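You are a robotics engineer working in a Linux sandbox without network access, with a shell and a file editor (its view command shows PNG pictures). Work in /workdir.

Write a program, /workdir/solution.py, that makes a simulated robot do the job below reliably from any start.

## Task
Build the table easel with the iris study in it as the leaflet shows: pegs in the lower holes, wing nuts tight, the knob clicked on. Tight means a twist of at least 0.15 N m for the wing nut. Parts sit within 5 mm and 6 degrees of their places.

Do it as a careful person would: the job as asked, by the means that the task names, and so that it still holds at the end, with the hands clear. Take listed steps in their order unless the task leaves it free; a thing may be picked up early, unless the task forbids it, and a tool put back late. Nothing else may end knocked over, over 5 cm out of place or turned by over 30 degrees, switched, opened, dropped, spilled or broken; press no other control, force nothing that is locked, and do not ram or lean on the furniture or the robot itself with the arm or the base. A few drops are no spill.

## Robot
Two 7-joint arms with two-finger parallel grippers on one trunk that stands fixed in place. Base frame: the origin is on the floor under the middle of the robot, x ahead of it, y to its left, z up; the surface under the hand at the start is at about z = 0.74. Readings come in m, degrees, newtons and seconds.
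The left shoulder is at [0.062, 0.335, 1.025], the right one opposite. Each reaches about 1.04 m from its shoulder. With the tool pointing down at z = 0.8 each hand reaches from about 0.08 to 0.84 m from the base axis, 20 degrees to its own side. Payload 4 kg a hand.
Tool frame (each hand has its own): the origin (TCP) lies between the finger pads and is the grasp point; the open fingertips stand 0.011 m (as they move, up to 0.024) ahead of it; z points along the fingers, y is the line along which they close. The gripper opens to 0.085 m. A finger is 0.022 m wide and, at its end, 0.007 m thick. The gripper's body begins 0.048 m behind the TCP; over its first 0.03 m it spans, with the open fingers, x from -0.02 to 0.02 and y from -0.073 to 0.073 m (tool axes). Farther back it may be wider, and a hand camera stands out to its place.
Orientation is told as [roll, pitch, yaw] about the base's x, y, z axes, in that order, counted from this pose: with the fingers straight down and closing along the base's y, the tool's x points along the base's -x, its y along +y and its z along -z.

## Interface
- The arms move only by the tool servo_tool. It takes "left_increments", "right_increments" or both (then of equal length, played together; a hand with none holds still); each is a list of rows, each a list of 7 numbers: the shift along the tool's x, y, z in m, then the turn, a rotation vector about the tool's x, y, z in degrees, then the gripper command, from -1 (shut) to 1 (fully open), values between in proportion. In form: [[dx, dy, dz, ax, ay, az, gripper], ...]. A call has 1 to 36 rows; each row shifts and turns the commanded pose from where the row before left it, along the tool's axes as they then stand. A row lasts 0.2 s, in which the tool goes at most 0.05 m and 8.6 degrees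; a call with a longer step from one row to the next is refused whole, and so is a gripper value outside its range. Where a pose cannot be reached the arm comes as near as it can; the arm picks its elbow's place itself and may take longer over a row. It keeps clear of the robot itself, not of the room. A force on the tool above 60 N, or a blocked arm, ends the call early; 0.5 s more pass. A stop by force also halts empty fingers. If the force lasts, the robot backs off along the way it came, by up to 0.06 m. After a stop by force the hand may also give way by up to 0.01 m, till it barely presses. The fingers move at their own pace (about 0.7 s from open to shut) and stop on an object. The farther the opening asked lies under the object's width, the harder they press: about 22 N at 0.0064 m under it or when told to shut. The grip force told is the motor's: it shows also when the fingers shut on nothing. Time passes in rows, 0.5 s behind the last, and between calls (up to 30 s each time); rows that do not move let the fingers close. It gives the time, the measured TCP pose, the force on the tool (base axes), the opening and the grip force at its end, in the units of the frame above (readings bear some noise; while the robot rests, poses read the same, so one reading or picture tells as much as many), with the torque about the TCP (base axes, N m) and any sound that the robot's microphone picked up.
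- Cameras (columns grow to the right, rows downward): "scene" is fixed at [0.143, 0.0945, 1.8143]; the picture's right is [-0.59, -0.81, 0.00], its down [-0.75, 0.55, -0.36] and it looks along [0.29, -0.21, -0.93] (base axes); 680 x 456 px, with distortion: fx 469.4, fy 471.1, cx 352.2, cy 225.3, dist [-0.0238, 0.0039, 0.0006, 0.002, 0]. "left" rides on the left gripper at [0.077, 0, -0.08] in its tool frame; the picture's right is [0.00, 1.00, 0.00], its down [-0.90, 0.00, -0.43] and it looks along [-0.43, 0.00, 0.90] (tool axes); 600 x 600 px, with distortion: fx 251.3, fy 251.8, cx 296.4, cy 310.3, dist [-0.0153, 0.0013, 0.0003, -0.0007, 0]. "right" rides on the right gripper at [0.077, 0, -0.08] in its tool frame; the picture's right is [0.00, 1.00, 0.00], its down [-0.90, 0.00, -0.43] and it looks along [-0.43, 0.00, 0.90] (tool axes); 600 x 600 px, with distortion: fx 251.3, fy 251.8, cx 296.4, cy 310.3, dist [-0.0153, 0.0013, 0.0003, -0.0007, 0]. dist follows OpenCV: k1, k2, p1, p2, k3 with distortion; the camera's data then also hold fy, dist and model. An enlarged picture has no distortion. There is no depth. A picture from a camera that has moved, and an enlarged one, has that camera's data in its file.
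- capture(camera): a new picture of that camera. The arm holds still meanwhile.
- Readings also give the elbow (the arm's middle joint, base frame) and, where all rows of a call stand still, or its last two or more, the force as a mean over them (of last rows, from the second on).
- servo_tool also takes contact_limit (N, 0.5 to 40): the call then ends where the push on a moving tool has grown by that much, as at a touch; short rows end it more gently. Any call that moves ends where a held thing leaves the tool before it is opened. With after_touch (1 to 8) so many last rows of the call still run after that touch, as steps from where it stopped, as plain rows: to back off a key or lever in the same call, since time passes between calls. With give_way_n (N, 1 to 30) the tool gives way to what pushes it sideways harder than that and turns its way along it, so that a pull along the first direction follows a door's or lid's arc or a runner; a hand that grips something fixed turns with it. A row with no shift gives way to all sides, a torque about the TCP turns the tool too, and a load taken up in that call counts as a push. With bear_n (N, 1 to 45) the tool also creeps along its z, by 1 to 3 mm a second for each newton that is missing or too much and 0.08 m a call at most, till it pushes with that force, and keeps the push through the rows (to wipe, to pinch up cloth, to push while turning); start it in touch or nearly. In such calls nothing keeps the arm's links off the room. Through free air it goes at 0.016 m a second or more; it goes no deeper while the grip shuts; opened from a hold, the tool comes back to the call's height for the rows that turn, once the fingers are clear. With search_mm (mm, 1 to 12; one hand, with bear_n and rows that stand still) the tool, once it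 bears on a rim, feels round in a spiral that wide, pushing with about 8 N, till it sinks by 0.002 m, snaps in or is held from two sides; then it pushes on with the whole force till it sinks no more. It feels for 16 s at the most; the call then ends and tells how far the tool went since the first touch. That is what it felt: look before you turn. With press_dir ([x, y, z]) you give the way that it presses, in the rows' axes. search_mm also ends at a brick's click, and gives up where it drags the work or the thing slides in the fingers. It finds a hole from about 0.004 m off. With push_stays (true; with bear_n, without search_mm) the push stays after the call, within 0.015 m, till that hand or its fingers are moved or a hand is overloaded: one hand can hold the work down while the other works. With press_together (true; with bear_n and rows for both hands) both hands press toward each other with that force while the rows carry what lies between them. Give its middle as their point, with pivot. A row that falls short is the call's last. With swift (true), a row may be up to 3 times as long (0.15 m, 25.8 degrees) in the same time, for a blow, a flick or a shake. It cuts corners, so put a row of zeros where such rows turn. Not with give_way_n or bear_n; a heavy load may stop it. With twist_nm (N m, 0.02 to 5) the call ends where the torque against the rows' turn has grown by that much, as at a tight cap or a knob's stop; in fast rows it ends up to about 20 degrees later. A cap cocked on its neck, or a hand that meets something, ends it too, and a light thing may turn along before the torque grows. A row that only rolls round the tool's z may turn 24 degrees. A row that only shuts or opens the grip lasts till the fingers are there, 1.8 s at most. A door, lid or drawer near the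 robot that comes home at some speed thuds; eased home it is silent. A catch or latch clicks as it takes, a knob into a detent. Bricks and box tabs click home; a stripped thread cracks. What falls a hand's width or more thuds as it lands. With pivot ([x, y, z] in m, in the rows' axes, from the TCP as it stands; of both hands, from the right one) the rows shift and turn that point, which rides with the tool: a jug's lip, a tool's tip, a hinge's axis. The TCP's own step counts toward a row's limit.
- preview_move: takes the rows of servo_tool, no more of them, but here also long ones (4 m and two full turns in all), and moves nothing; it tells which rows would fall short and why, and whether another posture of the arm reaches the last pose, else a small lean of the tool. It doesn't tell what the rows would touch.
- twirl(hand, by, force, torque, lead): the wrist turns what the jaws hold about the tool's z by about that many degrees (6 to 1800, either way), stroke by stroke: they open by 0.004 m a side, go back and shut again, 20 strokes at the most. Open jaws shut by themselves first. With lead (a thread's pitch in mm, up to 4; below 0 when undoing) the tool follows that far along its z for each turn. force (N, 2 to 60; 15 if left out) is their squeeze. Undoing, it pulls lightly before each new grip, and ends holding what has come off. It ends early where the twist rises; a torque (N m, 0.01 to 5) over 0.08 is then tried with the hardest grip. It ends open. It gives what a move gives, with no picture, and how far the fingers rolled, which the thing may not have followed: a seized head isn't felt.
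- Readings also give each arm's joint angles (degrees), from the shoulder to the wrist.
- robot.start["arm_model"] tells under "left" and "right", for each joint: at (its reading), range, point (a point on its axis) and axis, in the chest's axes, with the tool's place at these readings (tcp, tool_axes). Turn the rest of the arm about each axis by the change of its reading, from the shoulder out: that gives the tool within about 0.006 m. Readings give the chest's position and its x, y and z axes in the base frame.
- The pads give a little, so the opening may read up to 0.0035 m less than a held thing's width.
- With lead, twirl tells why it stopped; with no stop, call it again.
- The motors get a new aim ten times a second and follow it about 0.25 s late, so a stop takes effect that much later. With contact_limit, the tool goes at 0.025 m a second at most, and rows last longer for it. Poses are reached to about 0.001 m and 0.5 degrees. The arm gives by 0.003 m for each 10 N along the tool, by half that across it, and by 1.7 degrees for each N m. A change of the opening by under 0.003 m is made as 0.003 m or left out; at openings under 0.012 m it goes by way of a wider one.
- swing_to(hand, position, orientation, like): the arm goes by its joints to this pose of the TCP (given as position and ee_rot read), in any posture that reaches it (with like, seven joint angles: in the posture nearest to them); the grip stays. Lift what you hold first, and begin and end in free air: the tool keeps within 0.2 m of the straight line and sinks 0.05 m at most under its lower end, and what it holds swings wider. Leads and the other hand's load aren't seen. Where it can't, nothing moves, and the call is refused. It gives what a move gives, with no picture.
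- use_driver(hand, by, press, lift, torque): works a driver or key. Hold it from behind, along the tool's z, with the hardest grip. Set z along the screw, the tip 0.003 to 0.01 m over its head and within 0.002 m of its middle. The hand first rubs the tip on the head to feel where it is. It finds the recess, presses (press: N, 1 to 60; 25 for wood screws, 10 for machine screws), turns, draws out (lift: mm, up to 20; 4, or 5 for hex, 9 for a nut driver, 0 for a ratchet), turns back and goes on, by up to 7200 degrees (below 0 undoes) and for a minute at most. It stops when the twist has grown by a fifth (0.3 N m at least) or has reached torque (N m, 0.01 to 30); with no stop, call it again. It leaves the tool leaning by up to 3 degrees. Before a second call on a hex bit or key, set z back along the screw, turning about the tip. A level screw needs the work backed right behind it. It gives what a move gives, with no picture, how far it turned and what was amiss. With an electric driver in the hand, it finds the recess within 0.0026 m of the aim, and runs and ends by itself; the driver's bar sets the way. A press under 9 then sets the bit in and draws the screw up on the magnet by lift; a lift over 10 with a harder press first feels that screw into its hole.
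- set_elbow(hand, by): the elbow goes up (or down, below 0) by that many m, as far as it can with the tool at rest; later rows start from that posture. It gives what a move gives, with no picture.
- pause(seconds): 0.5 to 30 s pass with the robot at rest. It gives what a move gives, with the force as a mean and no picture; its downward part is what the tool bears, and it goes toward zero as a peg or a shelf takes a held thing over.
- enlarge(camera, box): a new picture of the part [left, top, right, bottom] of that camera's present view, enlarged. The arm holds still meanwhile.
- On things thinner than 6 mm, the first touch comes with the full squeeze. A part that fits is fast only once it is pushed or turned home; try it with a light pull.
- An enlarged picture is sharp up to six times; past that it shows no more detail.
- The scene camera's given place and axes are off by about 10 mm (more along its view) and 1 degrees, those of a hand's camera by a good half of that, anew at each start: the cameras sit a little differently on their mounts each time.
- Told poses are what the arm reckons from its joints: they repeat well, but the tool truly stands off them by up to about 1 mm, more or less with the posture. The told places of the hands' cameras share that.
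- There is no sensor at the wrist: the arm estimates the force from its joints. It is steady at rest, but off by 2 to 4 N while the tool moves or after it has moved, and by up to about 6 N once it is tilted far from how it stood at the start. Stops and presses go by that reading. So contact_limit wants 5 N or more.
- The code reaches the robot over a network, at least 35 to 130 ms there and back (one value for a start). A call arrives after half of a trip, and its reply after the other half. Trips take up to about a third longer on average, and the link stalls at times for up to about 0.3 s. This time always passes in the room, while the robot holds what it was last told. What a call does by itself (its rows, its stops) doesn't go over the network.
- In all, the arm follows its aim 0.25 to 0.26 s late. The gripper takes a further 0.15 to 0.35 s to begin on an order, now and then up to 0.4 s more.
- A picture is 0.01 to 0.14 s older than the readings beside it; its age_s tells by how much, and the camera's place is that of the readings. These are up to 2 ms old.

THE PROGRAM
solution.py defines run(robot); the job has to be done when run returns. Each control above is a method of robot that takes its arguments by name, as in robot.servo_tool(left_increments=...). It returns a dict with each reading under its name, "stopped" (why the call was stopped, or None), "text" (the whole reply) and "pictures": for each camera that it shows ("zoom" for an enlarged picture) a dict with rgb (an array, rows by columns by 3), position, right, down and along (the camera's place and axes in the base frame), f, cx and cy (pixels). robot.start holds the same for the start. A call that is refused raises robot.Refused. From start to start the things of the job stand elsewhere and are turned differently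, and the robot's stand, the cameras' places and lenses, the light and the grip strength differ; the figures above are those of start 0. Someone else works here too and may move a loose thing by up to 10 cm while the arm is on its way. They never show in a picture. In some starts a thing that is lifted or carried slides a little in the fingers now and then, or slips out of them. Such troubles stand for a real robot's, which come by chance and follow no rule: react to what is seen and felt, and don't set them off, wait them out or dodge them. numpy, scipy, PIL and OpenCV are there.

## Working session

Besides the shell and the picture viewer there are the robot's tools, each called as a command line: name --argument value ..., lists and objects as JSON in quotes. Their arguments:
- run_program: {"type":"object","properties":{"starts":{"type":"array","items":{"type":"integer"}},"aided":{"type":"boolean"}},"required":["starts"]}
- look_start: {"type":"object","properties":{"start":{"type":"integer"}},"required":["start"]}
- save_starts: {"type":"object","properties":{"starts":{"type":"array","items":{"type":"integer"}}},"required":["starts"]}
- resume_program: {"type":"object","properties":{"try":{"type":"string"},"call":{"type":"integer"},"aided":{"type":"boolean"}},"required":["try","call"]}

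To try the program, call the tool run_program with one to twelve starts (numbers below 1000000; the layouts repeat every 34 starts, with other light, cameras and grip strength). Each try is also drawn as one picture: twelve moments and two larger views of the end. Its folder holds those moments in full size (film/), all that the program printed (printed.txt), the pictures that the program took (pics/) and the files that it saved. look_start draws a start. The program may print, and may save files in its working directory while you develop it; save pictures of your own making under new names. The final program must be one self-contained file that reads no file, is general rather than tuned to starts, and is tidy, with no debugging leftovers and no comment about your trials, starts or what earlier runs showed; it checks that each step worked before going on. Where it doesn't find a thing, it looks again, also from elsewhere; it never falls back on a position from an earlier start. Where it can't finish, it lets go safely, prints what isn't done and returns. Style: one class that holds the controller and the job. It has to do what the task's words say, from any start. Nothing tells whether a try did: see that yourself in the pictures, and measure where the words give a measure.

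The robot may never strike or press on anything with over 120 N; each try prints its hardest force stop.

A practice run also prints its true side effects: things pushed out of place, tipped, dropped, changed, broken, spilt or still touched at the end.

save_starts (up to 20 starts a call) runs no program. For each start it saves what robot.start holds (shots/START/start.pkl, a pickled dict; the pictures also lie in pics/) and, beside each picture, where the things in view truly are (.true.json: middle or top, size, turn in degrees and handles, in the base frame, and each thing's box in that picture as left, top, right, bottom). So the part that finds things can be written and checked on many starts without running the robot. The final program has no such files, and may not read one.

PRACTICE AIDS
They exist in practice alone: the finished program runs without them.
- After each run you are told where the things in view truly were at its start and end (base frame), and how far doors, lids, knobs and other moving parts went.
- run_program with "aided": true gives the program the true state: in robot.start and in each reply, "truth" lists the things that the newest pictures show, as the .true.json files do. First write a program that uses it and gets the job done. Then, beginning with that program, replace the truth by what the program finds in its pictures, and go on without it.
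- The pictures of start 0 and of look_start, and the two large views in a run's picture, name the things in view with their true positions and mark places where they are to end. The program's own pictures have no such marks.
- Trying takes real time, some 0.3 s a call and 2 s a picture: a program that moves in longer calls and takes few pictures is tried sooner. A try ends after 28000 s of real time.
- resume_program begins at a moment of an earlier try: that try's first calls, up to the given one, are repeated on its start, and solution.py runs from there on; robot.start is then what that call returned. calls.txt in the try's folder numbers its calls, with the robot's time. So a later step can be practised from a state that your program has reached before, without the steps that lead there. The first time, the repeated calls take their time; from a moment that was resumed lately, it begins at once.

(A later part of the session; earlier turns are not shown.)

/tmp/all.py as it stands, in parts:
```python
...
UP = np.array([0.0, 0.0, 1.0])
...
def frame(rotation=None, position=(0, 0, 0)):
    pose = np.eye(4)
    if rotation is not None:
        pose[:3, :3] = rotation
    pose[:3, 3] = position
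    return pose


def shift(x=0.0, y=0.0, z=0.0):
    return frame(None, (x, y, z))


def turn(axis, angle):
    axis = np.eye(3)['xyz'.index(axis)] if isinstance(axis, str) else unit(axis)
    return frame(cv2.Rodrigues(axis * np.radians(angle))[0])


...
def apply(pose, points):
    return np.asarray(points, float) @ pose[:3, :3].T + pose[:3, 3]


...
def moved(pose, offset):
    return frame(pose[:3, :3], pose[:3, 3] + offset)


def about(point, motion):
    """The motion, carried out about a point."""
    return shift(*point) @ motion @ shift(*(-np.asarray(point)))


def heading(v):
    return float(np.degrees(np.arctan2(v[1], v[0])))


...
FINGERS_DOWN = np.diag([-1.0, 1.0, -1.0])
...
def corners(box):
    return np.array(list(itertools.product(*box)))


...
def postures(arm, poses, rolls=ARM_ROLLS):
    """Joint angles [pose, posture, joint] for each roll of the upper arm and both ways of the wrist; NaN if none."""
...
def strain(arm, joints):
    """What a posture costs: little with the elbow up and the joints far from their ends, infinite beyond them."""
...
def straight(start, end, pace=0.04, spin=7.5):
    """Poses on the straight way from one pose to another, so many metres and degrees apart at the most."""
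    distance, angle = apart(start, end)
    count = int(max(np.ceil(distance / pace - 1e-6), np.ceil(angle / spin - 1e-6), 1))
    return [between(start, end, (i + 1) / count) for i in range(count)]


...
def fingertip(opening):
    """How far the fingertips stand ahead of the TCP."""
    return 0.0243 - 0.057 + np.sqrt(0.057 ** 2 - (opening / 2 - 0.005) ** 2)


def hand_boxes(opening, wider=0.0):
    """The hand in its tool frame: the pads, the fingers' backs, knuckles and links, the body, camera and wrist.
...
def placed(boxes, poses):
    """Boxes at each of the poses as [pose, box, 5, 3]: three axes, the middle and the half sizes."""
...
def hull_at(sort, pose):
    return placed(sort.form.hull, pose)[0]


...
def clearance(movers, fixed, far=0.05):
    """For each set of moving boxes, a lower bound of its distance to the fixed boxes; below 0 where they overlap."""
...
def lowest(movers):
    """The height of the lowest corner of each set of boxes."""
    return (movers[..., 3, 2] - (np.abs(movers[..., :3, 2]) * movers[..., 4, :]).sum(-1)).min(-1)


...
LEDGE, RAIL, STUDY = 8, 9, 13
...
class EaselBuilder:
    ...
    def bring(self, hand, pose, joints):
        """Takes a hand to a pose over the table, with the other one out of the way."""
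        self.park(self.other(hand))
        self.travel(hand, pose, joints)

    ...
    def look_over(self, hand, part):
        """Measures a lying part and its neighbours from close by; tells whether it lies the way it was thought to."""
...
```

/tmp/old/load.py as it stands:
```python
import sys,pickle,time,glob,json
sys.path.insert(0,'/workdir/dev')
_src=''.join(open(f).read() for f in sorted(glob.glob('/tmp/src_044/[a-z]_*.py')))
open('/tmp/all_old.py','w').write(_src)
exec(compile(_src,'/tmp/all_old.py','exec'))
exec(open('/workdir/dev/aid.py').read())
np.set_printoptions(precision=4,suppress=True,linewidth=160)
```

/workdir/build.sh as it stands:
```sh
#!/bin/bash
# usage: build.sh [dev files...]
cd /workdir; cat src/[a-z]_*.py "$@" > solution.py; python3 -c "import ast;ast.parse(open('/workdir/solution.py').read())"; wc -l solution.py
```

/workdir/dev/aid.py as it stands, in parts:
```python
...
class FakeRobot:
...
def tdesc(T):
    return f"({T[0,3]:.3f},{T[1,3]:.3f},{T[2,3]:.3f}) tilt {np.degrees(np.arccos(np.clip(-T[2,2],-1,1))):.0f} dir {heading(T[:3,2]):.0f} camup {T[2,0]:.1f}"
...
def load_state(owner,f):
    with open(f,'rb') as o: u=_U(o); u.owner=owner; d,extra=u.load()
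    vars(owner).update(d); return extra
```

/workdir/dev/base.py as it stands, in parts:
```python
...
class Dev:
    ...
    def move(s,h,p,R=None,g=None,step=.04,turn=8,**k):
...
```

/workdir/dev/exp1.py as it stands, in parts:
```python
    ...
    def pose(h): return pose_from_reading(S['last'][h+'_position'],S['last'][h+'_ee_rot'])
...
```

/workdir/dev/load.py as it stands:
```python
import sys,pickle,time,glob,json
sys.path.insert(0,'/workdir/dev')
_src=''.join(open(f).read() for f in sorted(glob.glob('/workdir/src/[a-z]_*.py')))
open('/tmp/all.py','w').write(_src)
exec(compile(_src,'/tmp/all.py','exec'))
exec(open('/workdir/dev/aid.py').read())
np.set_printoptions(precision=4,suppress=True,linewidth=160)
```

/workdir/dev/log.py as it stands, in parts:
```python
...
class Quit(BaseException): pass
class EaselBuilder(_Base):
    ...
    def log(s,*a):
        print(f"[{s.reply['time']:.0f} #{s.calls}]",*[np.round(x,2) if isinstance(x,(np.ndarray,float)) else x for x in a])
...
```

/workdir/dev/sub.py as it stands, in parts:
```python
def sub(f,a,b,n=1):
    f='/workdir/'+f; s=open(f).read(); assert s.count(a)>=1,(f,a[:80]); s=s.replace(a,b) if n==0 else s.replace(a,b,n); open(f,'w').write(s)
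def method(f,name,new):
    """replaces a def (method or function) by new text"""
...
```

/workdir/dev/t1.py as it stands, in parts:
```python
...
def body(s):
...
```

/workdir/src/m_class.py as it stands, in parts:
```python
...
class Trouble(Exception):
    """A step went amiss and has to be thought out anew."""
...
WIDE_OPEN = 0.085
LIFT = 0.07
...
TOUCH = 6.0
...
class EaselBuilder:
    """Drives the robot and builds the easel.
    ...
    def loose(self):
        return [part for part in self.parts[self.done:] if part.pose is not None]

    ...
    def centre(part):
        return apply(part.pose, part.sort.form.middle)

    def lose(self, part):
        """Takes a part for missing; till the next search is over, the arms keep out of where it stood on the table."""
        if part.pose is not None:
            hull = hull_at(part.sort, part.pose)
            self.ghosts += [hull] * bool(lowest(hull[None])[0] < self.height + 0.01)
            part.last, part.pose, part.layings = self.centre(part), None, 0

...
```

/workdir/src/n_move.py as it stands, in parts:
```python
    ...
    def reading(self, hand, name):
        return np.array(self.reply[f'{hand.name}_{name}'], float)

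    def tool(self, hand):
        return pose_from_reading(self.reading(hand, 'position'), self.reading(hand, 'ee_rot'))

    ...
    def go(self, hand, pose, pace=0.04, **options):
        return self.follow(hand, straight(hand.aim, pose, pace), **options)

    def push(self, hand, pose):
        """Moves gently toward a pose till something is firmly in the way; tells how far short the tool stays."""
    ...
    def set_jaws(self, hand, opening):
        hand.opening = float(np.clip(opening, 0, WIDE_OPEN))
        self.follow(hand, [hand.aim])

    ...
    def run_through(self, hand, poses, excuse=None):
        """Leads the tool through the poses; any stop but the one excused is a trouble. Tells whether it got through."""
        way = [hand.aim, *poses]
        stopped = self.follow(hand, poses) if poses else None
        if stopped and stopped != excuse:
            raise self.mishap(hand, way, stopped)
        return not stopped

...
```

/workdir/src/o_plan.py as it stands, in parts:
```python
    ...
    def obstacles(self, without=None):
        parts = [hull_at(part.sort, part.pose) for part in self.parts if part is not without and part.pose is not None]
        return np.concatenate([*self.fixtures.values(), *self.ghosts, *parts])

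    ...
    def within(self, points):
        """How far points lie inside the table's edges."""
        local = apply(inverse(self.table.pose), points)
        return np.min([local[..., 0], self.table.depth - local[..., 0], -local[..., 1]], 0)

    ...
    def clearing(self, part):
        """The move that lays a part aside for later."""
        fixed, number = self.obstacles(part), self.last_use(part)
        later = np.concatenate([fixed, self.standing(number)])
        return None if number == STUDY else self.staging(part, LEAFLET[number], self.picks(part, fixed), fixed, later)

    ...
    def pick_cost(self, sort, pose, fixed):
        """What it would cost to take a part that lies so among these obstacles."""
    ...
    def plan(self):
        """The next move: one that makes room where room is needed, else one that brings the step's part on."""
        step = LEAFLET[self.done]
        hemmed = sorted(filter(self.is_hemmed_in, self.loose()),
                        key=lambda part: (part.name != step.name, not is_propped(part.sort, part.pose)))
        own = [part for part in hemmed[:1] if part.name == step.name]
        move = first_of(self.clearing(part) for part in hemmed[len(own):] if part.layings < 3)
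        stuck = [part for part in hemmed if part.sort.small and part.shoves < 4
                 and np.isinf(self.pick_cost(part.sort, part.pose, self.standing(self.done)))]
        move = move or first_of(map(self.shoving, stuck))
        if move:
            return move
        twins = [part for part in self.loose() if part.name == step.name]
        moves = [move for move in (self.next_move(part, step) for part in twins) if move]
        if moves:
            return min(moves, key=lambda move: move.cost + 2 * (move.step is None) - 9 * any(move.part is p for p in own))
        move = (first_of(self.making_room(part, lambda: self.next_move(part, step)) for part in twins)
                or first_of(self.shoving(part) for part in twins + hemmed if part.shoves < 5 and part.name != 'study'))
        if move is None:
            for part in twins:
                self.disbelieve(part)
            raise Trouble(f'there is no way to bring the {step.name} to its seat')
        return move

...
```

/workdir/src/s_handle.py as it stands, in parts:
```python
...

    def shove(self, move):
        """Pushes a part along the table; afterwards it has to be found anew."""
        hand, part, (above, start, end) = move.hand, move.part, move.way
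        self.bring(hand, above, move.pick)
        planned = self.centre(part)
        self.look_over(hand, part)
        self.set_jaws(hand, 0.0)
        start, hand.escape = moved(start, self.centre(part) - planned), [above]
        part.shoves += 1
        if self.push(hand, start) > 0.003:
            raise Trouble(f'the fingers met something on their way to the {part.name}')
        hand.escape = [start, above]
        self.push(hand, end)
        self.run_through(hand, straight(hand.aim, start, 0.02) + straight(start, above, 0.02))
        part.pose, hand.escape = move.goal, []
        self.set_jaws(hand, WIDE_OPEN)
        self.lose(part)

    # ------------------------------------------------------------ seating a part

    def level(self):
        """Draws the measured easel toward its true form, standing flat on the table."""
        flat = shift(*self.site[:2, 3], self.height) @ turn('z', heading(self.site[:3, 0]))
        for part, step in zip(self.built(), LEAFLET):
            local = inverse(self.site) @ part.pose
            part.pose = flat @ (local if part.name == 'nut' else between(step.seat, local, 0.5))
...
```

```bash
cd /workdir; export OMP_NUM_THREADS=1; python3 dev/oracle.py 8,15,9,17 | uniq | cut -c1-600; grep -n "PLAN shove\|PLAN [0-9]* nut\|^With\|detect.*nut\|^\[.*site" runs/050_start79/printed.txt | cut -c1-220 | head -60; ls runs/050_start79/*.pkl | tr '\n' ' '; ls runs | grep -E "start(11|45|79)$"
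```

```text
The easel is built.
== 8 site [0.56 0.07] -150 t=1088 calls=518 swings=29 short=0 cpu=29 foot>:l0.9 upright>:l3.4 clamp>:r1.3 sole>:l4.1 sole:l0.6 foot:l0.9 foot:r3.6* upright:l1.7 upright>:r3.9 upright:l3.2 peg:l4.2 peg:r4.6 trough:l0.6* rail>:r3.4 ledge>:r8.4 ledge:r4.1* rail:r1.2* nut>:r4.9 nut:l1.0* P6 P8 nut>:r6.7 nut>:r3.1 nut:r1.2* P6 P8 mast:l2.0 W0.93/0.29/0.5s study:l2.3 W0.88/0.39/0.3s clamp:l1.6* knob:l1.4 P8 P8
The easel is built.
== 15 site [0.58 0.05] -135 t=940 calls=453 swings=17 short=0 cpu=21 peg>:r5.2 nut>:r4.2 clamp>:l0.6 foot:l0.6 foot:r0.8 upright:l2.5 upright>:r2.6 upright:r2.7 peg:l4.2 peg:l3.8 trough:l0.7* ledge:l3.8* rail:r1.7* nut:l1.8* P8 P6 nut>:l6.5 nut>:l3.5 nut:r0.6* P8 P6 mast:l2.4 W0.99/0.22/0.6s study:l1.6 W0.90/0.23/0.3s clamp:l1.3* knob:l1.5 P8 P8
The easel is built.
== 9 site [0.61 0.07] -135 t=1055 calls=507 swings=33 short=0 cpu=27 foot>:l1.1 peg>:r4.4 nut>:r3.2 clamp>:l1.9 sole:l0.7 foot:l0.3 foot:l1.0 upright:l2.2 upright>:r3.9 upright:l3.6 peg:r4.5 peg:r4.4 trough:l0.7* rail>:r2.8 ledge>:r5.2 ledge:l4.3* rail:l1.3* nut>:r2.1 nut:l2.1* P8 P8 nut>:l3.2 nut:r0.6* P8 P8 mast:l2.3 W0.80/0.29/0.5s study:l2.3 W0.90/0.23/0.3s clamp:l1.4 knob:l1.2 P8 P8
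The easel is built.
== 17 site [ 0.48 -0.4 ] -90 t=1019 calls=480 swings=30 short=0 cpu=27 upright>:r2.8 ledge>:r4.2 sole>:r4.4 sole:r0.5 foot:r0.2 foot:r0.7 upright:r2.7 upright>:l2.6 upright:r3.0 peg:r3.7 peg:r4.4 trough:r1.8* ledge:r4.1* rail:r2.1* nut>:l2.7 nut:r0.9* P8 P6 nut>:l3.9 nut:r0.8* P8 P6 mast>:l1.7 mast:l2.2 W0.80/0.37/0.5s study:r1.7 W0.76/0.21/0.7s clamp:r0.8 knob:r1.0 P8 P6
2:[37 #19]   detect left 0.7 [('sole', [0.699, 0.014, 0.754]), ('foot', [0.568, 0.107, 0.766]), ('foot', [0.702, -0.105, 0.766]), ('upright', [0.609, 0.22, 0.749]), ('peg', [0.64, -0.122, 0.747]), ('peg', [0.51, 0.129, 0
16:[37 #19]   detect scene 0.75 [('foot', [0.702, -0.108, 0.766]), ('foot', [0.564, 0.107, 0.766]), ('trough', [0.446, 0.215, 0.748]), ('nut', [0.563, -0.071, 0.746]), ('mast', [0.512, 0.202, 0.752]), ('study', [0.701, 0
21:[37 #19]   detect scene 0.65 [('nut', [0.785, 0.175, 0.746])] cpu 0.65
24:[37 #19] site [ 0.61 -0.05] -45.0 done 0 cpu 11.35
31:With 0 parts in place: the foot slipped out of the fingers.
41:[109 #45] PLAN 0 nut right stage 3.49 w 34 (0.558,-0.070,0.764) tilt 0 dir 168 camup 0.0 | (0.384,0.075,0.764) tilt 58 dir 130 camup 0.8 cpu 0.13
55:[156 #74] PLAN shove nut left 2.79 (0.756,0.197,0.766) tilt 35 dir -75 camup 0.0 (0.793,0.184,0.766) tilt 35 dir -75 camup 0.0
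59:[186 #83]   detect left 0.72 [('nut', [0.8, 0.159, 0.746])] cpu 0.54
60:[186 #83] PLAN shove nut left 8.39 (0.797,0.173,0.779) tilt 25 dir -75 camup -0.3 (0.776,0.291,0.779) tilt 25 dir -75 camup -0.3
63:[209 #91]   detect left 0.72 [('nut', [0.8, 0.159, 0.746])] cpu 0.49
64:[209 #91] PLAN shove nut left 8.4 (0.796,0.173,0.779) tilt 25 dir -75 camup -0.3 (0.776,0.291,0.779) tilt 25 dir -75 camup -0.3
67:[232 #99]   detect left 0.72 [('nut', [0.8, 0.159, 0.746])] cpu 0.49
68:[232 #99] PLAN shove nut left 8.4 (0.797,0.173,0.779) tilt 25 dir -75 camup -0.3 (0.776,0.291,0.779) tilt 25 dir -75 camup -0.3
71:[254 #107]   detect left 0.72 [('nut', [0.8, 0.159, 0.746])] cpu 0.51
152:With 4 parts in place: swing_to was refused: it found no way there; nothing moved.
167:With 4 parts in place: swing_to was refused: it found no way there; nothing moved.
286:[813 #449] PLAN 10 nut right seat 0.73 w 13 (0.380,0.081,0.767) tilt 0 dir -135 camup -0.0 | (0.561,0.002,0.975) tilt 0 dir 138 camup -0.0 cpu 0.64
291:With 10 parts in place: the nut sits askew in the fingers.
306:[878 #482] PLAN 10 nut right seat 1.19 w 13 (0.379,0.080,0.767) tilt 0 dir -143 camup 0.0 | (0.561,0.001,0.975) tilt 0 dir 63 camup 0.0 cpu 0.66
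381:[1114 #581] PLAN shove nut right 1.27 (0.778,0.121,0.766) tilt 35 dir 60 camup 0.0 (0.791,0.143,0.766) tilt 35 dir 60 camup 0.0
393:[1171 #602]   detect left 0.72 [('nut', [0.809, 0.172, 0.746])] cpu 0.71
395:With 11 parts in place: there is no way to bring the nut to its seat.
398:[1186 #609]   detect left 0.72 [('nut', [0.809, 0.172, 0.746])] cpu 0.68
400:With 11 parts in place: there is no way to bring the nut to its seat.
404:[1201 #616]   detect left 0.66 [('nut', [0.809, 0.172, 0.746])] cpu 0.71
406:With 11 parts in place: there is no way to bring the nut to its seat.
421:[1236 #638]   detect left 0.66 [('nut', [0.872, -0.523, 0.749])] cpu 0.54
423:With 11 parts in place: there is no way to bring the nut to its seat.
448:With 11 parts in place: the nut is not to be found.
477:[1393 #713]   detect scene 0.66 [('nut', [0.81, 0.172, 0.746])] cpu 1.04
479:With 11 parts in place: there is no way to bring the nut to its seat.
482:[1404 #718]   detect left 0.72 [('nut', [0.809, 0.172, 0.746])] cpu 0.74
484:With 11 parts in place: there is no way to bring the nut to its seat.
489:[1420 #725]   detect left 0.66 [('nut', [0.809, 0.172, 0.746])] cpu 0.68
491:With 11 parts in place: there is no way to bring the nut to its seat.
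516:With 11 parts in place: the nut is not to be found.
runs/050_start79/state106.pkl runs/050_start79/state121.pkl runs/050_start79/state143.pkl runs/050_start79/state169.pkl runs/050_start79/state185.pkl runs/050_start79/state19.pkl runs/050_start79/state207.pkl runs/050_start79/state225.pkl runs/050_start79/state248.pkl runs/050_start79/state271.pkl runs/050_start79/state28.pkl runs/050_start79/state299.pkl runs/050_start79/state328.pkl runs/050_start79/state358.pkl runs/050_start79/state385.pkl runs/050_start79/state420.pkl runs/050_start79/state449.pkl runs/050_start79/state45.pkl runs/050_start79/state470.pkl runs/050_start79/state476.pkl runs/050_start79/state482.pkl runs/050_start79/state515.pkl runs/050_start79/state563.pkl runs/050_start79/state570.pkl runs/050_start79/state581.pkl runs/050_start79/state594.pkl runs/050_start79/state60.pkl runs/050_start79/state602.pkl runs/050_start79/state609.pkl runs/050_start79/state616.pkl runs/050_start79/state638.pkl runs/050_start79/state676.pkl runs/050_start79/state684.pkl runs/050_start79/state699.pkl runs/050_start79/state713.pkl runs/050_start79/state718.pkl runs/050_start79/state725.pkl runs/050_start79/state74.pkl runs/050_start79/state759.pkl runs/050_start79/state82.pkl runs/050_start79/state90.pkl runs/050_start79/state98.pkl 041_start11
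042_start11
043_start45
044_start11
050_start79
```

View /workdir/shots/11/pics/000_scene.png

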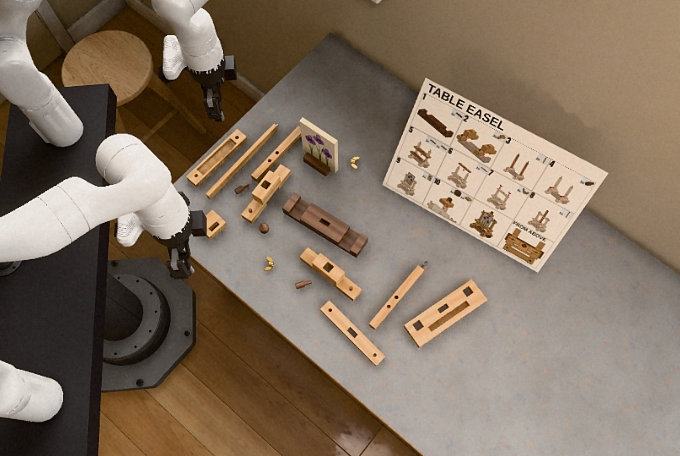

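```bash
cd /workdir; export OMP_NUM_THREADS=1; cat > /tmp/t79.py <<'EOF'
exec(open('/workdir/dev/load.py').read())
for st in (60,82,602,609):
    b=EaselBuilder(FakeRobot(0)); load_state(b,f'/workdir/runs/050_start79/state{st}.pkl'); self=b; b.ghosts=[]
    p=[p for p in b.parts if p.name=='nut' and (p.pose is None or p.pose[0,3]>.7)][0]
    if p.pose is None:
        b2=EaselBuilder(FakeRobot(0)); load_state(b2,f'/workdir/runs/050_start79/state60.pkl')
        q=[p for p in b2.parts if p.name=='nut' and p.pose[0,3]>.7][0]
        c=(0.8,0.159) if st==82 else (0.809,0.172)
        p.pose=moved(q.pose,np.r_[c-b.centre(q)[:2],0])
    s=b.parts[STUDY]
    print(st,'nut',b.centre(p),heading(p.pose[:3,0]),p.pose[2,:3],'study',apply(s.pose,[(-.05,0,0),(.05,0,0)]))
    fixed=b.obstacles(p)
    for op in (0.0,0.045):
        boxes=hand_boxes(op)
        combos=list(itertools.product(range(0,360,15),(0,10,20,30,40,50),range(0,360,30)))
        tools=np.array([turn('z', yaw) @ turn('y', lean) @ turn('z', roll) @ frame(FINGERS_DOWN) for yaw,lean,roll in combos])
        tools[:, :2, 3] = self.centre(p)[:2] - tools[:, :2, 2] * fingertip(op)
        tools[:, 2, 3] = self.height + 0.002 - lowest(placed(boxes, tools))
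        hi=np.maximum(lowest(placed(boxes[:1],tools)),lowest(placed(boxes[1:2],tools)))-self.height
        ok=(hi<0.005)&(clearance(placed(boxes,tools),fixed)>.003)
        for h in b.hands:
            c=strain(h.arm,postures(h.arm,tools)).min(1)
            print('  ',op,h.name,[(combos[i],round(c[i],1)) for i in np.nonzero(ok&np.isfinite(c))[0]][:400:6], (ok&np.isfinite(c)).sum())
EOF
python3 /tmp/t79.py
```

```text
60 nut [0.7847 0.1748 0.7465] 73.04747580650971 [0. 1. 0.] study [[0.6636 0.2194 0.746 ]
 [0.7384 0.1531 0.746 ]]
   0.0 left [((90, 20, 120), np.float64(0.9)), ((105, 40, 150), np.float64(0.0))] 7
   0.0 right [] 0
   0.045 left [] 0
   0.045 right [] 0
82 nut [0.8    0.159  0.7465] 73.04747580650971 [0. 1. 0.] study [[0.6636 0.2194 0.746 ]
 [0.7384 0.1531 0.746 ]]
   0.0 left [((105, 30, 150), np.float64(0.0))] 2
   0.0 right [] 0
   0.045 left [] 0
   0.045 right [] 0
602 nut [0.809  0.172  0.7465] 73.04747580650971 [0. 1. 0.] study [[0.6636 0.2194 0.746 ]
 [0.7384 0.1531 0.746 ]]
   0.0 left [((105, 20, 90), np.float64(0.5)), ((105, 30, 210), np.float64(0.0)), ((105, 40, 210), np.float64(0.0))] 18
   0.0 right [] 0
   0.045 left [((105, 40, 0), np.float64(0.0))] 2
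   0.045 right [] 0
609 nut [0.809  0.172  0.7465] 73.04747580650971 [0. 1. 0.] study [[0.6636 0.2194 0.746 ]
 [0.7384 0.1531 0.746 ]]
   0.0 left [((105, 20, 90), np.float64(0.5)), ((105, 30, 210), np.float64(0.0)), ((105, 40, 210), np.float64(0.0))] 18
   0.0 right [] 0
   0.045 left [((105, 40, 0), np.float64(0.0))] 2
   0.045 right [] 0
```

```bash
cd /workdir; grep -H -A6 "PLAN shove" runs/0*_start*/printed.txt | grep "PLAN\|detect\|With" | cut -c6-230 | sed 's/printed.txt.//' | grep -v 050_start79 | head -60; for d in runs/04[1-4]_start11 runs/043_start45; do tail -n 2 $d/printed.txt | cut -c1-200; done
```

```text
041_start11/[992 #593] PLAN shove nut left 9.24 (0.772,0.193,0.778) tilt 55 dir -60 camup 0.0 (0.819,0.176,0.778) tilt 55 dir -60 camup 0.0
041_start11/[1055 #611] PLAN shove nut left 9.14 (0.771,0.192,0.778) tilt 55 dir -60 camup 0.0 (0.818,0.175,0.778) tilt 55 dir -60 camup 0.0
041_start11/[1093 #619]   detect left 0.72 [] cpu 0.54
041_start11/[1109 #626] PLAN shove nut left 9.15 (0.771,0.192,0.778) tilt 55 dir -60 camup 0.0 (0.817,0.175,0.778) tilt 55 dir -60 camup 0.0
041_start11/[1146 #634]   detect left 0.72 [] cpu 0.46
042_start11/[794 #441] PLAN shove nut left 8.68 (0.768,0.210,0.766) tilt 30 dir -75 camup 0.0 (0.783,0.184,0.766) tilt 30 dir -75 camup 0.0
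042_start11/[862 #458] PLAN shove nut right 8.3 (0.767,0.131,0.765) tilt 40 dir 60 camup -0.0 (0.790,0.150,0.765) tilt 40 dir 60 camup -0.0
042_start11/[915 #468] PLAN shove nut left 8.26 (0.771,0.187,0.765) tilt 40 dir -75 camup 0.0 (0.801,0.187,0.765) tilt 40 dir -75 camup 0.0
042_start11/[970 #478]   detect left 0.72 [('nut', [0.822, 0.166, 0.746])] cpu 1.01
042_start11/With 11 parts in place: there is no way to bring the nut to its seat.
042_start8/[1654 #1234] PLAN shove peg right -0.53 (0.545,-0.059,0.766) tilt 0 dir 0 camup 0.0 (0.575,-0.059,0.766) tilt 0 dir 0 camup 0.0
042_start8/[1704 #1243]   detect right 0.72 [('peg', [0.596, -0.063, 0.747])] cpu 0.58
042_start8/[1704 #1243] PLAN shove peg right -0.53 (0.563,-0.063,0.766) tilt 0 dir 0 camup 0.0 (0.593,-0.063,0.766) tilt 0 dir 0 camup 0.0
042_start8/[1746 #1251]   detect right 0.72 [('peg', [0.616, -0.068, 0.747])] cpu 0.57
042_start8/[1746 #1251] PLAN shove peg right -0.53 (0.583,-0.068,0.766) tilt 0 dir 0 camup 0.0 (0.613,-0.068,0.766) tilt 0 dir 0 camup 0.0
042_start8/[1788 #1259]   detect right 0.72 [('peg', [0.634, -0.073, 0.747])] cpu 0.52
042_start8/With 6 parts in place: there is no way to bring the peg to its seat.
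045_start10/[843 #467] PLAN shove nut left -1.58 (0.744,0.075,0.768) tilt 15 dir -75 camup 0.3 (0.748,0.051,0.768) tilt 15 dir -75 camup 0.3
045_start10/[882 #478]   detect left 0.72 [('nut', [0.754, 0.034, 0.746])] cpu 0.62
045_start10/[882 #478] PLAN 11 nut left stage 4.19 w 34 (0.751,0.042,0.766) tilt 30 dir -75 camup 0.5 | (0.454,0.037,0.768) tilt 28 dir 30 camup -0.5 cpu 0.09
045_start15/[787 #436] PLAN shove nut left -1.6 (0.739,0.089,0.767) tilt 25 dir -75 camup 0.0 (0.752,0.068,0.767) tilt 25 dir -75 camup 0.0
045_start15/[815 #445] PLAN shove nut right -1.87 (0.732,0.011,0.765) tilt 45 dir 75 camup -0.0 (0.762,0.037,0.765) tilt 45 dir 75 camup -0.0
045_start15/[852 #455] PLAN shove nut left -2.14 (0.764,0.092,0.769) tilt 35 dir -75 camup 0.4 (0.785,-0.026,0.769) tilt 35 dir -75 camup 0.4
045_start15/[926 #480] PLAN shove nut left -0.93 (0.763,0.062,0.769) tilt 35 dir -75 camup 0.4 (0.784,-0.057,0.769) tilt 35 dir -75 camup 0.4
046_start20/[400 #258] PLAN shove nut left -2.49 (0.709,0.138,0.767) tilt 25 dir 30 camup -0.0 (0.755,0.099,0.767) tilt 25 dir 30 camup -0.0
046_start20/[434 #268]   detect left 0.72 [('nut', [0.779, 0.097, 0.746])] cpu 0.58
046_start20/[434 #268] PLAN 7 trough left seat 0.88 w 34 (0.407,0.317,0.765) tilt 0 dir 42 camup 0.0 | (0.501,0.074,0.785) tilt 0 dir -81 camup 0.0 cpu 0.24
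046_start22/[400 #238] PLAN shove trough left -4.65 (0.517,0.176,0.766) tilt 0 dir 0 camup 0.0 (0.498,0.160,0.766) tilt 0 dir 0 camup 0.0
046_start22/[433 #249]   detect left 0.72 [('trough', [0.422, 0.096, 0.757])] cpu 0.63
046_start22/[433 #249] PLAN shove trough left -4.82 (0.502,0.164,0.766) tilt 0 dir 0 camup 0.0 (0.483,0.148,0.766) tilt 0 dir 0 camup 0.0
046_start22/[459 #257]   detect left 0.72 [('trough', [0.406, 0.084, 0.757])] cpu 0.53
046_start22/[459 #257] PLAN shove trough left -5.0 (0.487,0.151,0.766) tilt 0 dir 0 camup 0.0 (0.468,0.135,0.766) tilt 0 dir 0 camup 0.0
046_start22/[483 #265]   detect left 0.72 [('trough', [0.392, 0.07, 0.757])] cpu 0.59
046_start22/[483 #265] PLAN shove trough left -4.85 (0.444,0.161,0.766) tilt 0 dir 0 camup 0.0 (0.432,0.140,0.766) tilt 0 dir 0 camup 0.0
046_start22/[507 #273]   detect left 0.72 [('trough', [0.392, 0.069, 0.757])] cpu 0.58
046_start22/[507 #273] PLAN shove trough left -5.08 (0.473,0.137,0.766) tilt 0 dir 0 camup 0.0 (0.454,0.121,0.766) tilt 0 dir 0 camup 0.0
046_start22/[530 #281]   detect left 0.72 [('trough', [0.377, 0.057, 0.757])] cpu 0.38
046_start22/With 7 parts in place: there is no way to bring the trough to its seat.
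048_start70/[378 #278] PLAN shove peg right -3.67 (0.552,-0.054,0.767) tilt 15 dir -135 camup -0.0 (0.483,0.004,0.767) tilt 15 dir -135 camup -0.0
048_start70/[408 #287]   detect right 0.72 [] cpu 0.38
048_start70/[419 #290]   detect scene 0.72 [('peg', [0.459, 0.02, 0.747])] cpu 0.53
048_start74/[1022 #606] PLAN shove nut left -2.62 (0.545,0.042,0.768) tilt 15 dir -90 camup -0.3 (0.432,0.001,0.768) tilt 15 dir -90 camup -0.3
048_start74/[1058 #616]   detect left 0.72 [('nut', [0.419, -0.005, 0.749])] cpu 0.6
048_start74/[1058 #616] PLAN 11 nut right seat 2.11 w 13 (0.419,-0.005,0.767) tilt 0 dir 0 camup 0.0 | (0.670,-0.121,0.975) tilt 0 dir -8 camup 0.0 cpu 0.03
050_start85/[1068 #650] PLAN shove nut left -1.55 (0.549,-0.002,0.768) tilt 35 dir -120 camup -0.6 (0.436,0.039,0.768) tilt 35 dir -120 camup -0.6
050_start85/[1097 #660]   detect left 0.72 [('nut', [0.426, 0.034, 0.746])] cpu 0.5
050_start85/[1103 #662]   detect scene 0.72 [] cpu 0.28
Not done: nut, mast, study, clamp, knob.
[1354 #761] END cpu 193.28 wall 1717.75 MB 618
Not done: nut, mast, study, clamp, knob.
[1321 #653] END cpu 353.8 wall 1828.64 MB 659
Not done: upright, peg, peg, trough, ledge, rail, nut, nut, mast, study, clamp, knob.
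[1634 #1010] END cpu 182.73 wall 2215.94 MB 629
Not done: sole, foot, foot, upright, upright, peg, peg, trough, ledge, rail, nut, nut, mast, study, clamp, knob.
[1196 #416] END cpu 302.63 wall 1641.42 MB 301
```

```bash
cd /workdir; export OMP_NUM_THREADS=1; cat > /tmp/e3.py <<'EOF'
exec(open('/workdir/dev/sub.py').read())
method('src/o_plan.py','shoving','''
    def prospects(self, part, along, fixed):
        """For the lengths by which a part is free to slide along a direction, how hard it would be to take it there."""
        standing, costs = self.standing(self.done), {}
        turns = [about(self.centre(part), turn('z', a)) for a in ((0, -50, 50) if part.sort.small else (0,))]
        for length in (0.025, 0.04, 0.06, 0.09, 0.12):
            slide = np.array([moved(part.pose, along * (length + more)) for more in (-0.01, 0, 0.012)])
            if (clearance(placed(part.sort.form.hull, slide), fixed).min() < 0.006
                    or self.within(apply(slide[-1], corners(part.sort.form.bounds))).min() < 0.04):
                break
            picks = np.array([[self.pick_cost(part.sort, moved(each @ part.pose, along * length), boxes)
                               for boxes in (fixed, standing)] for each in turns])
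            room = clearance(placed(part.sort.form.hull, slide[1]), standing, 0.15)[0]
            costs[length] = np.minimum((picks + (0, 4)).min(1), 25).mean() - 30 * room
        return {length: min(cost + 60 * (far - length) + 10 * far for far, cost in costs.items() if far >= length)
                for length in costs}

    def shoving(self, part):
        """The move by which the shut fingertips push a part, or drag it by its top, to where it is easier to take."""
        fixed, shut, best = self.obstacles(part), hand_boxes(0.0), None
        tools = np.array([turn('z', yaw) @ turn('y', lean) @ turn('z', roll) @ frame(FINGERS_DOWN) @ shift(z=-fingertip(0.0))
                          for yaw, lean, roll in itertools.product(range(0, 360, 15), (0, 15, 25, 35, 45, 60), range(0, 360, 45))])
        core = apply(part.pose, corners(part.sort.form.body[0]))
        on_top = shift(*core.mean(0)[:2], core[:, 2].max()) @ tools[(tools[:, 2, 2] < -0.8) & (part.name in ('nut', 'knob'))]
        tools = shift(*self.centre(part)[:2]) @ tools
        tools[:, 2, 3] += self.height + 0.002 - lowest(placed(shut, tools))
        tools = tools[lowest(placed(shut[:4], tools)) < self.height + 0.004]
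        for yaw in range(0, 360, 20):
            along, starts, near = turn('z', yaw)[:3, 0], tools.copy(), np.arange(len(tools))
            ahead, whim = self.prospects(part, along, fixed), self.random.uniform(0, 2 * part.shoves)
            for _ in range(60 if ahead else 0):
                near = near[clearance(placed(shut, starts[near]), hull_at(part.sort, part.pose), 0.006) < 0.005]
                starts[near, :3, 3] -= 0.003 * along
            askew = np.abs(starts[:, :3, :2].swapaxes(1, 2) @ np.cross(UP, along)).min(1)
            extra = np.concatenate([3 * np.maximum(-starts[:, :3, 2] @ along, 0) + 10 * askew, np.full(len(on_top), 2.0)])
            starts, drags = np.concatenate([starts, on_top]), np.arange(len(extra)) >= len(starts)
            for length, then in ahead.items():
                offsets = [LIFT * UP, 0.03 * UP, *np.outer(np.linspace(0, length, 6), along)]
                ways, free = np.array([shift(*offset) @ starts for offset in offsets]), np.arange(len(starts))
                for poses in ways[::-1]:
                    free = free[clearance(placed(shut, poses[free]), fixed, 0.004) > 0.003]
                for hand in self.hands if len(free) else ():
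                    first, *others = (postures(hand.arm, ways[k, free]) for k in (0, 2, -1))
                    cost = np.max([strain(hand.arm, q) + 99 * ~(np.abs(q - first).max(2) < 60) for q in (first, *others)], 0)
                    cost += (then + whim + extra + starts[:, 2, 2])[free, None]
                    i, k = np.unravel_index(cost.argmin(), cost.shape)
                    if cost[i, k] < (best.cost if best else 50):
                        best = Record(part=part, hand=hand, way=ways[[0, 2, -1], free[i]], drags=drags[free[i]], tool=None,
                                      pick=first[i, k], goal=moved(part.pose, length * along), cost=cost[i, k])
        return best
''')
sub('src/o_plan.py',"part.sort.small and part.shoves < 4","part.sort.small and part.shoves < 3")
sub('src/o_plan.py',"if part.shoves < 5 and","if part.shoves < 9 and")
method('src/s_handle.py','shove','''
    def shove(self, move):
        """Pushes or drags a part along the table; afterwards it has to be found anew."""
        hand, part, (above, start, end) = move.hand, move.part, move.way
        self.bring(hand, above, move.pick)
        planned = self.centre(part)
        self.look_over(hand, part)
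        self.set_jaws(hand, 0.0)
        start, hand.escape = moved(start, self.centre(part) - planned - 0.004 * move.drags * UP), [above]
        part.shoves += 1
        if self.push(hand, start) > 0.003 + 0.008 * move.drags:
            raise Trouble(f'the fingers met something on their way to the {part.name}')
        if move.drags:
            end = moved(end, (hand.aim[2, 3] - end[2, 3] - 0.001) * UP)
            self.run_through(hand, [moved(hand.aim, -0.001 * UP)])
            self.go(hand, end, 0.005, contact_limit=3 * TOUCH)
            start = moved(hand.aim, 0.02 * UP)
        else:
            hand.escape = [start, above]
            self.push(hand, end)
        self.run_through(hand, straight(hand.aim, start, 0.01) + straight(start, above, 0.02))
        part.pose, hand.escape = move.goal, []
        self.set_jaws(hand, WIDE_OPEN)
        self.lose(part)
''')
EOF
python3 /tmp/e3.py; cat > /tmp/t79.py <<'EOF'
exec(open('/workdir/dev/load.py').read())
for st in (60,82,602):
    b=EaselBuilder(FakeRobot(0)); load_state(b,f'/workdir/runs/050_start79/state{st}.pkl'); self=b; b.ghosts=[]
    p=[p for p in b.parts if p.name=='nut' and (p.pose is None or p.pose[0,3]>.7)][0]
    if p.pose is None:
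        b2=EaselBuilder(FakeRobot(0)); load_state(b2,f'/workdir/runs/050_start79/state60.pkl')
        q=[p for p in b2.parts if p.name=='nut' and p.pose[0,3]>.7][0]
        c=(0.8,0.159) if st==82 else (0.809,0.172)
        p.pose=moved(q.pose,np.r_[c-b.centre(q)[:2],0])
    p.shoves=0
    t=time.time(); m=b.shoving(p); print(st,round(time.time()-t,1))
    if m: print('   ',m.cost,m.drags,m.hand.name,[tdesc(w) for w in m.way],lowest(placed(hand_boxes(0),m.way[1]))-.74,(m.goal-p.pose)[:3,3])
EOF
python3 /tmp/t79.py; cat dev/resume.txt; sed -n 58,85p runs/050_start79/calls.txt
```

```text
60 5.4
    0.14827688846417608 True left ['(0.778,0.186,0.845) tilt 25 dir -75 camup 0.0', '(0.778,0.186,0.775) tilt 25 dir -75 camup 0.0', '(0.757,0.304,0.775) tilt 25 dir -75 camup 0.0'] [0.01] [-0.0208  0.1182  0.    ]
82 5.9
    2.1395131376250474 True left ['(0.792,0.174,0.843) tilt 35 dir -75 camup 0.0', '(0.792,0.174,0.773) tilt 35 dir -75 camup 0.0', '(0.732,0.278,0.773) tilt 35 dir -75 camup 0.0'] [0.009] [-0.06    0.1039  0.    ]
602 6.3
    0.5676100316122604 True left ['(0.800,0.182,0.845) tilt 25 dir -60 camup 0.0', '(0.800,0.182,0.775) tilt 25 dir -60 camup 0.0', '(0.740,0.286,0.775) tilt 25 dir -60 camup 0.0'] [0.01] [-0.06    0.1039  0.    ]
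58 133.7 s servo_tool
59 135.5 s servo_tool
60 135.7 s enlarge
61 140.0 s servo_tool
62 140.1 s enlarge
63 140.4 s enlarge
64 142.6 s servo_tool
65 144.4 s servo_tool
66 145.7 s servo_tool
67 147.3 s servo_tool
68 150.0 s servo_tool
69 150.2 s enlarge
70 151.6 s servo_tool
71 153.0 s servo_tool
72 154.3 s servo_tool
73 156.2 s servo_tool
74 156.3 s enlarge
75 165.0 s servo_tool
76 173.7 s swing_to
77 173.8 s enlarge
78 175.7 s servo_tool
79 179.4 s servo_tool
80 181.9 s servo_tool
81 183.9 s servo_tool
82 185.6 s servo_tool
83 185.8 s capture
84 193.0 s servo_tool
85 193.1 s enlargecat: dev/resume.txt: No such file or directory
```

```bash
cd /workdir; echo /workdir/runs/050_start79/state74.pkl > dev/resume.txt; cat > dev/t.py <<'EOF'
_B2=EaselBuilder
class EaselBuilder(_B2):
    n=0
    def plan(s):
        s.n+=1
        if s.n==1: s.nut=[p for p in s.loose() if p.name=='nut' and p.pose[0,3]>.7][0]; return super().plan()
        if s.n>3: raise Quit()
        m=s.clearing(s.nut) or s.shoving(s.nut)
        s.log('TPLAN',m.hand.name,float(m.cost),s.centre(s.nut)*1e3,m.tool is None or (tdesc(m.part.pose@m.tool),tdesc(m.goal@m.tool)))
        return m
    def low_way(s,m,st):
        w=super().low_way(m,st); s.log('LOW',len(w)); return w
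    def go(s,h,pose,*a,**o):
        r=super().go(h,pose,*a,**o); s.log('   go',tdesc(s.tool(h)),round(s.tool(h)[2,3]*1e3,1),round(h.aim[2,3]*1e3,1),s.reading(h,'force'),r,[np.round(k['centre'],4).tolist() for k in s.truth if k['name']=='wing nut']); return r
EOF
./build.sh dev/aid.py dev/log.py dev/t.py
```

```text
3401 solution.py
```

resume_program --try "050_start79" --call 74 --aided true

```text
start 79: the program ran to its end; ended at 242 s after 30 calls; force stops 0; side effects: none; picture: runs/051_start79/film.png
truly, at the start (base frame, m): weighted easel sole middle [0.698, 0.013, 0.754], turned -38.0 degrees; easel foot middle [0.564, 0.106, 0.766], turned -39.0 degrees; easel upright middle [0.605, 0.221, 0.749], turned -44.0 degrees; ledge peg middle [0.505, 0.128, 0.747], turned -59.0 degrees; easel foot middle [0.701, -0.108, 0.766], turned 46.0 degrees; easel upright middle [0.855, -0.168, 0.749], turned -46.0 degrees; ledge peg middle [0.638, -0.125, 0.747], turned -77.0 degrees; picture ledge middle [0.952, -0.222, 0.748], turned 29.0 degrees; top rail middle [0.739, -0.247, 0.746], turned -51.0 degrees; easel mast middle [0.512, 0.202, 0.752], turned -134.0 degrees; iris study middle [0.701, 0.185, 0.819], turned -42.0 degrees; picture clamp middle [0.431, 0.038, 0.749], turned -139.0 degrees; brush trough middle [0.447, 0.215, 0.748], turned 44.0 degrees; wing nut middle [0.562, -0.071, 0.746], turned -104.0 degrees; wing nut middle [0.784, 0.173, 0.746], turned 72.0 degrees; mast knob middle [0.554, 0.018, 0.748], turned 170.0 degrees
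truly, at the end (base frame, m): weighted easel sole middle [0.698, 0.013, 0.754], turned -38.0 degrees; easel foot middle [0.564, 0.106, 0.766], turned -39.0 degrees; easel upright middle [0.605, 0.221, 0.749], turned -44.0 degrees; ledge peg middle [0.505, 0.128, 0.747], turned -59.0 degrees; easel foot middle [0.795, 0.03, 0.766], turned 43.0 degrees; easel upright middle [0.855, -0.168, 0.749], turned -46.0 degrees; ledge peg middle [0.46, -0.02, 0.747], turned -40.0 degrees; picture ledge middle [0.952, -0.222, 0.748], turned 29.0 degrees; top rail middle [0.739, -0.247, 0.746], turned -51.0 degrees; easel mast middle [0.512, 0.202, 0.752], turned -134.0 degrees; iris study middle [0.701, 0.185, 0.819], turned -42.0 degrees; picture clamp middle [0.431, 0.038, 0.749], turned -139.0 degrees; brush trough middle [0.447, 0.215, 0.748], turned 44.0 degrees; wing nut middle [0.379, 0.081, 0.749], turned -138.0 degrees; wing nut middle [0.787, 0.174, 0.746], turned 71.0 degrees; mast knob middle [0.48, 0.079, 0.748], turned -121.0 degrees
-0.0 774.6 770.8 [-2.7  0.5  4.4] None [[0.379, 0.081, 0.749], [0.785, 0.173, 0.746]]
[179 #80]   push shove left 3.97 F [-2.7  0.5  4.4]
[180 #81]     OFF ['advance', 'advance', 'shove', 'run_through'] 4.89 0.17 F [-2.5  0.5  5.7] [ -7.8  72.7 -31.5  42.    6.6  60.7 -18.5] time: 180.1
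[186 #82]    go (0.758,0.305,0.770) tilt 25 dir -75 camup -0.0 769.6 769.8 [-1.3 -1.5 -0.4] None [[0.379, 0.081, 0.749], [0.789, 0.172, 0.746]]
[190 #84]   LOSE nut shove
[190 #85]   detect left 0.72 [('nut', [0.789, 0.173, 0.746])] cpu 0.53
[190 #85] TPLAN left 2.52 [789.   173.15 745.7 ] True
[198 #87]   look nut mark 0.88 True share 0.88 scores [46, 13] up [-0.    0.86 -0.52] moved [-0.63 -1.11] 0.04 true [ 0.62 -0.04  0.3 ]
[204 #89]     OFF ['push', 'push', 'go', 'go'] 3.59 0.0 F [-2.5 -0.9  4.8] [ -6.9  73.3 -31.2  39.7   6.5  62.2 -18.7] time: 203.7
[204 #89]    go (0.783,0.183,0.777) tilt 25 dir -75 camup -0.0 777.0 773.6 [-2.5 -0.9  4.8] None [[0.379, 0.081, 0.749], [0.789, 0.172, 0.746]]
[204 #89]   push shove left 3.59 F [-2.5 -0.9  4.8]
[204 #90]     OFF ['advance', 'advance', 'shove', 'run_through'] 4.6 0.25 F [-3.6 -0.4  5.7] [ -7.   73.2 -31.3  40.1   6.4  61.9 -18.6] time: 204.5
[208 #91]    go (0.794,0.243,0.772) tilt 25 dir -75 camup 0.0 772.3 772.6 [-1.2 -0.6  0. ] None [[0.379, 0.081, 0.749], [0.787, 0.174, 0.746]]
[212 #93]   LOSE nut shove
[212 #94]   detect left 0.72 [('nut', [0.786, 0.175, 0.746])] cpu 0.52
[212 #94] TPLAN left 3.6 [786.4  175.19 746.5 ] True
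[220 #96]   look nut mark 0.87 True share 0.8 scores [38, -20] up [-0.  1.  0.] moved [-0.18 -0.3 ] 0.61 true [ 0.82 -0.8  -0.5 ]
[226 #98]     OFF ['push', 'push', 'go', 'go'] 4.07 0.35 F [-1.4  0.2  5.6] [ -5.9  71.7 -24.3  41.8  -1.5  60.7 -60. ] time: 226.1
[226 #98]    go (0.780,0.186,0.775) tilt 25 dir -75 camup -0.3 774.8 770.9 [-1.4  0.2  5.6] None [[0.379, 0.081, 0.749], [0.787, 0.174, 0.746]]
[226 #98]   push shove left 4.07 F [-1.4  0.2  5.6]
[227 #99]     OFF ['advance', 'advance', 'shove', 'run_through'] 4.83 0.36 F [-1.8  0.3  6.5] [ -5.9  71.8 -24.2  41.7  -1.6  60.8 -60. ] time: 226.9
[233 #100]    go (0.759,0.305,0.770) tilt 25 dir -75 camup -0.3 769.7 769.8 [-2.1 -0.9  0. ] None [[0.379, 0.081, 0.749], [0.787, 0.174, 0.746]]
[237 #102]   LOSE nut shove
[237 #103]   detect left 0.72 [('nut', [0.786, 0.175, 0.746])] cpu 0.55
Not done: sole, foot, foot, upright, upright, peg, peg, trough, ledge, rail, nut, nut, mast, study, clamp, knob.
[242 #104] END cpu 20.84 wall 223.75 MB 179
```

```bash
cd /workdir; export OMP_NUM_THREADS=1; cat > /tmp/t79b.py <<'EOF'
exec(open('/workdir/dev/load.py').read())
b=EaselBuilder(FakeRobot(0)); load_state(b,f'/workdir/runs/050_start79/state74.pkl'); self=b; b.ghosts=[]
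p=[p for p in b.parts if p.name=='nut' and (p.pose is None or p.pose[0,3]>.7)][0]
st=b.standing(0); c=b.centre(p)
xs=np.arange(0.72,0.89,0.02)
print('     ',xs)
for y in np.arange(0.30,0.02,-0.02):
    row=[]
    for x in xs:
        k=[b.pick_cost(p.sort,shift(x-c[0],y-c[1])@about(c,turn('z',a))@p.pose,st) for a in range(0,180,20)]
        row.append(int(np.isfinite(k).sum()))
    print(round(y,2),row)
EOF
python3 /tmp/t79b.py
```

```text
      [0.72 0.74 0.76 0.78 0.8  0.82 0.84 0.86 0.88]
0.3 [9, 9, 9, 9, 9, 9, 9, 9, 8]
0.28 [9, 9, 9, 9, 9, 9, 9, 9, 6]
0.26 [7, 8, 9, 8, 8, 9, 9, 7, 5]
0.24 [3, 5, 7, 7, 7, 8, 7, 5, 4]
0.22 [0, 1, 4, 4, 6, 5, 6, 4, 3]
0.2 [0, 0, 0, 1, 2, 4, 6, 4, 1]
0.18 [0, 0, 0, 0, 0, 3, 5, 2, 0]
0.16 [0, 0, 0, 0, 1, 2, 1, 0, 0]
0.14 [0, 0, 1, 3, 3, 2, 0, 0, 0]
0.12 [7, 7, 6, 5, 5, 6, 0, 0, 0]
0.1 [9, 9, 8, 7, 6, 8, 7, 1, 0]
0.08 [9, 9, 9, 9, 9, 9, 9, 7, 3]
0.06 [9, 9, 9, 9, 9, 9, 9, 9, 8]
0.04 [9, 9, 9, 9, 9, 9, 9, 9, 9]
```

```bash
cd /workdir; export OMP_NUM_THREADS=1; cat > /tmp/e4.py <<'EOF'
exec(open('/workdir/dev/sub.py').read())
method('src/o_plan.py','shoving','''
    def shoving(self, part):
        """The move by which the shut fingertips push a part, as squarely as they can, to where it is easier to take."""
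        fixed, shut, best = self.obstacles(part), hand_boxes(0.0), None
        tools = np.array([turn('z', yaw) @ turn('y', lean) @ turn('z', roll) @ frame(FINGERS_DOWN) for yaw, lean, roll
                          in itertools.product(range(0, 360, 10), (0, 15, 25, 35, 45, 60), range(0, 360, 30))])
        tools[:, :2, 3] = self.centre(part)[:2] - tools[:, :2, 2] * fingertip(0.0)
        tools[:, 2, 3] = self.height + 0.002 - lowest(placed(shut, tools))
        tools = tools[lowest(placed(shut[:4], tools)) < self.height + 0.004]
        for yaw in range(0, 360, 10 if part.sort.small else 20):
            along, starts, near = turn('z', yaw)[:3, 0], tools.copy(), np.arange(len(tools))
            ahead, whim = self.prospects(part, along, fixed), self.random.uniform(0, 2 * part.shoves)
            for _ in range(60 if ahead else 0):
                near = near[clearance(placed(shut, starts[near]), hull_at(part.sort, part.pose), 0.006) < 0.005]
                starts[near, :3, 3] -= 0.003 * along
            askew = np.abs(np.cross(starts[:, :3, :2].swapaxes(1, 2), UP) @ along).min(1)
            extra = whim + 10 * askew + 3 * np.maximum(-starts[:, :3, 2] @ along, 0) + starts[:, 2, 2]
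            for length, then in ahead.items():
                offsets, free = [LIFT * UP, 0.03 * UP, *np.outer(np.linspace(0, length, 6), along)], np.arange(len(starts))
                ways = np.array([shift(*offset) @ starts for offset in offsets])
                free = free[then + extra < (best.cost if best else 50)]
                for poses in ways[::-1]:
                    free = free[clearance(placed(shut, poses[free]), fixed, 0.004) > 0.003]
                for hand in self.hands if len(free) else ():
                    first, *others = (postures(hand.arm, ways[k, free]) for k in (0, 2, -1))
                    cost = np.max([strain(hand.arm, q) + 99 * ~(np.abs(q - first).max(2) < 60) for q in (first, *others)], 0)
                    cost += then + extra[free, None]
                    i, k = np.unravel_index(cost.argmin(), cost.shape)
                    if cost[i, k] < (best.cost if best else 50):
                        best = Record(part=part, hand=hand, way=ways[[0, 2, -1], free[i]], pick=first[i, k], tool=None,
                                      goal=moved(part.pose, length * along), cost=cost[i, k])
        return best
''')
method('src/s_handle.py','shove','''
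    def shove(self, move):
        """Pushes a part along the table; afterwards it has to be found anew."""
        hand, part, (above, start, end) = move.hand, move.part, move.way
        self.bring(hand, above, move.pick)
        planned = self.centre(part)
        self.look_over(hand, part)
        self.set_jaws(hand, 0.0)
        start, hand.escape = moved(start, self.centre(part) - planned), [above]
        part.shoves += 1
        if self.push(hand, start) > 0.003:
            raise Trouble(f'the fingers met something on their way to the {part.name}')
        hand.escape = [start, above]
        self.push(hand, end)
        self.run_through(hand, straight(hand.aim, start, 0.02) + straight(start, above, 0.02))
        part.pose, hand.escape = move.goal, []
        self.set_jaws(hand, WIDE_OPEN)
        self.lose(part)
''')
EOF
python3 /tmp/e4.py; sed -i 's/m.drags,//' /tmp/t79.py; python3 /tmp/t79.py
```

```text
60 19.1
    3.6508521745824396 left ['(0.802,0.155,0.838) tilt 35 dir -80 camup -0.3', '(0.802,0.155,0.768) tilt 35 dir -80 camup -0.3', '(0.742,0.259,0.768) tilt 35 dir -80 camup -0.3'] [0.002] [-0.06    0.1039  0.    ]
82 20.0
    4.776471515811373 left ['(0.812,0.133,0.838) tilt 35 dir -80 camup -0.3', '(0.812,0.133,0.768) tilt 35 dir -80 camup -0.3', '(0.771,0.246,0.768) tilt 35 dir -80 camup -0.3'] [0.002] [-0.041   0.1128  0.    ]
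602 15.5
    3.1732068910291273 right ['(0.794,0.131,0.835) tilt 45 dir 70 camup -0.0', '(0.794,0.131,0.765) tilt 45 dir 70 camup -0.0', '(0.802,0.154,0.765) tilt 45 dir 70 camup -0.0'] [0.002] [0.0086 0.0235 0.    ]
```

```bash
cd /workdir; ./build.sh dev/aid.py dev/log.py dev/t.py
```

```text
3393 solution.py
```

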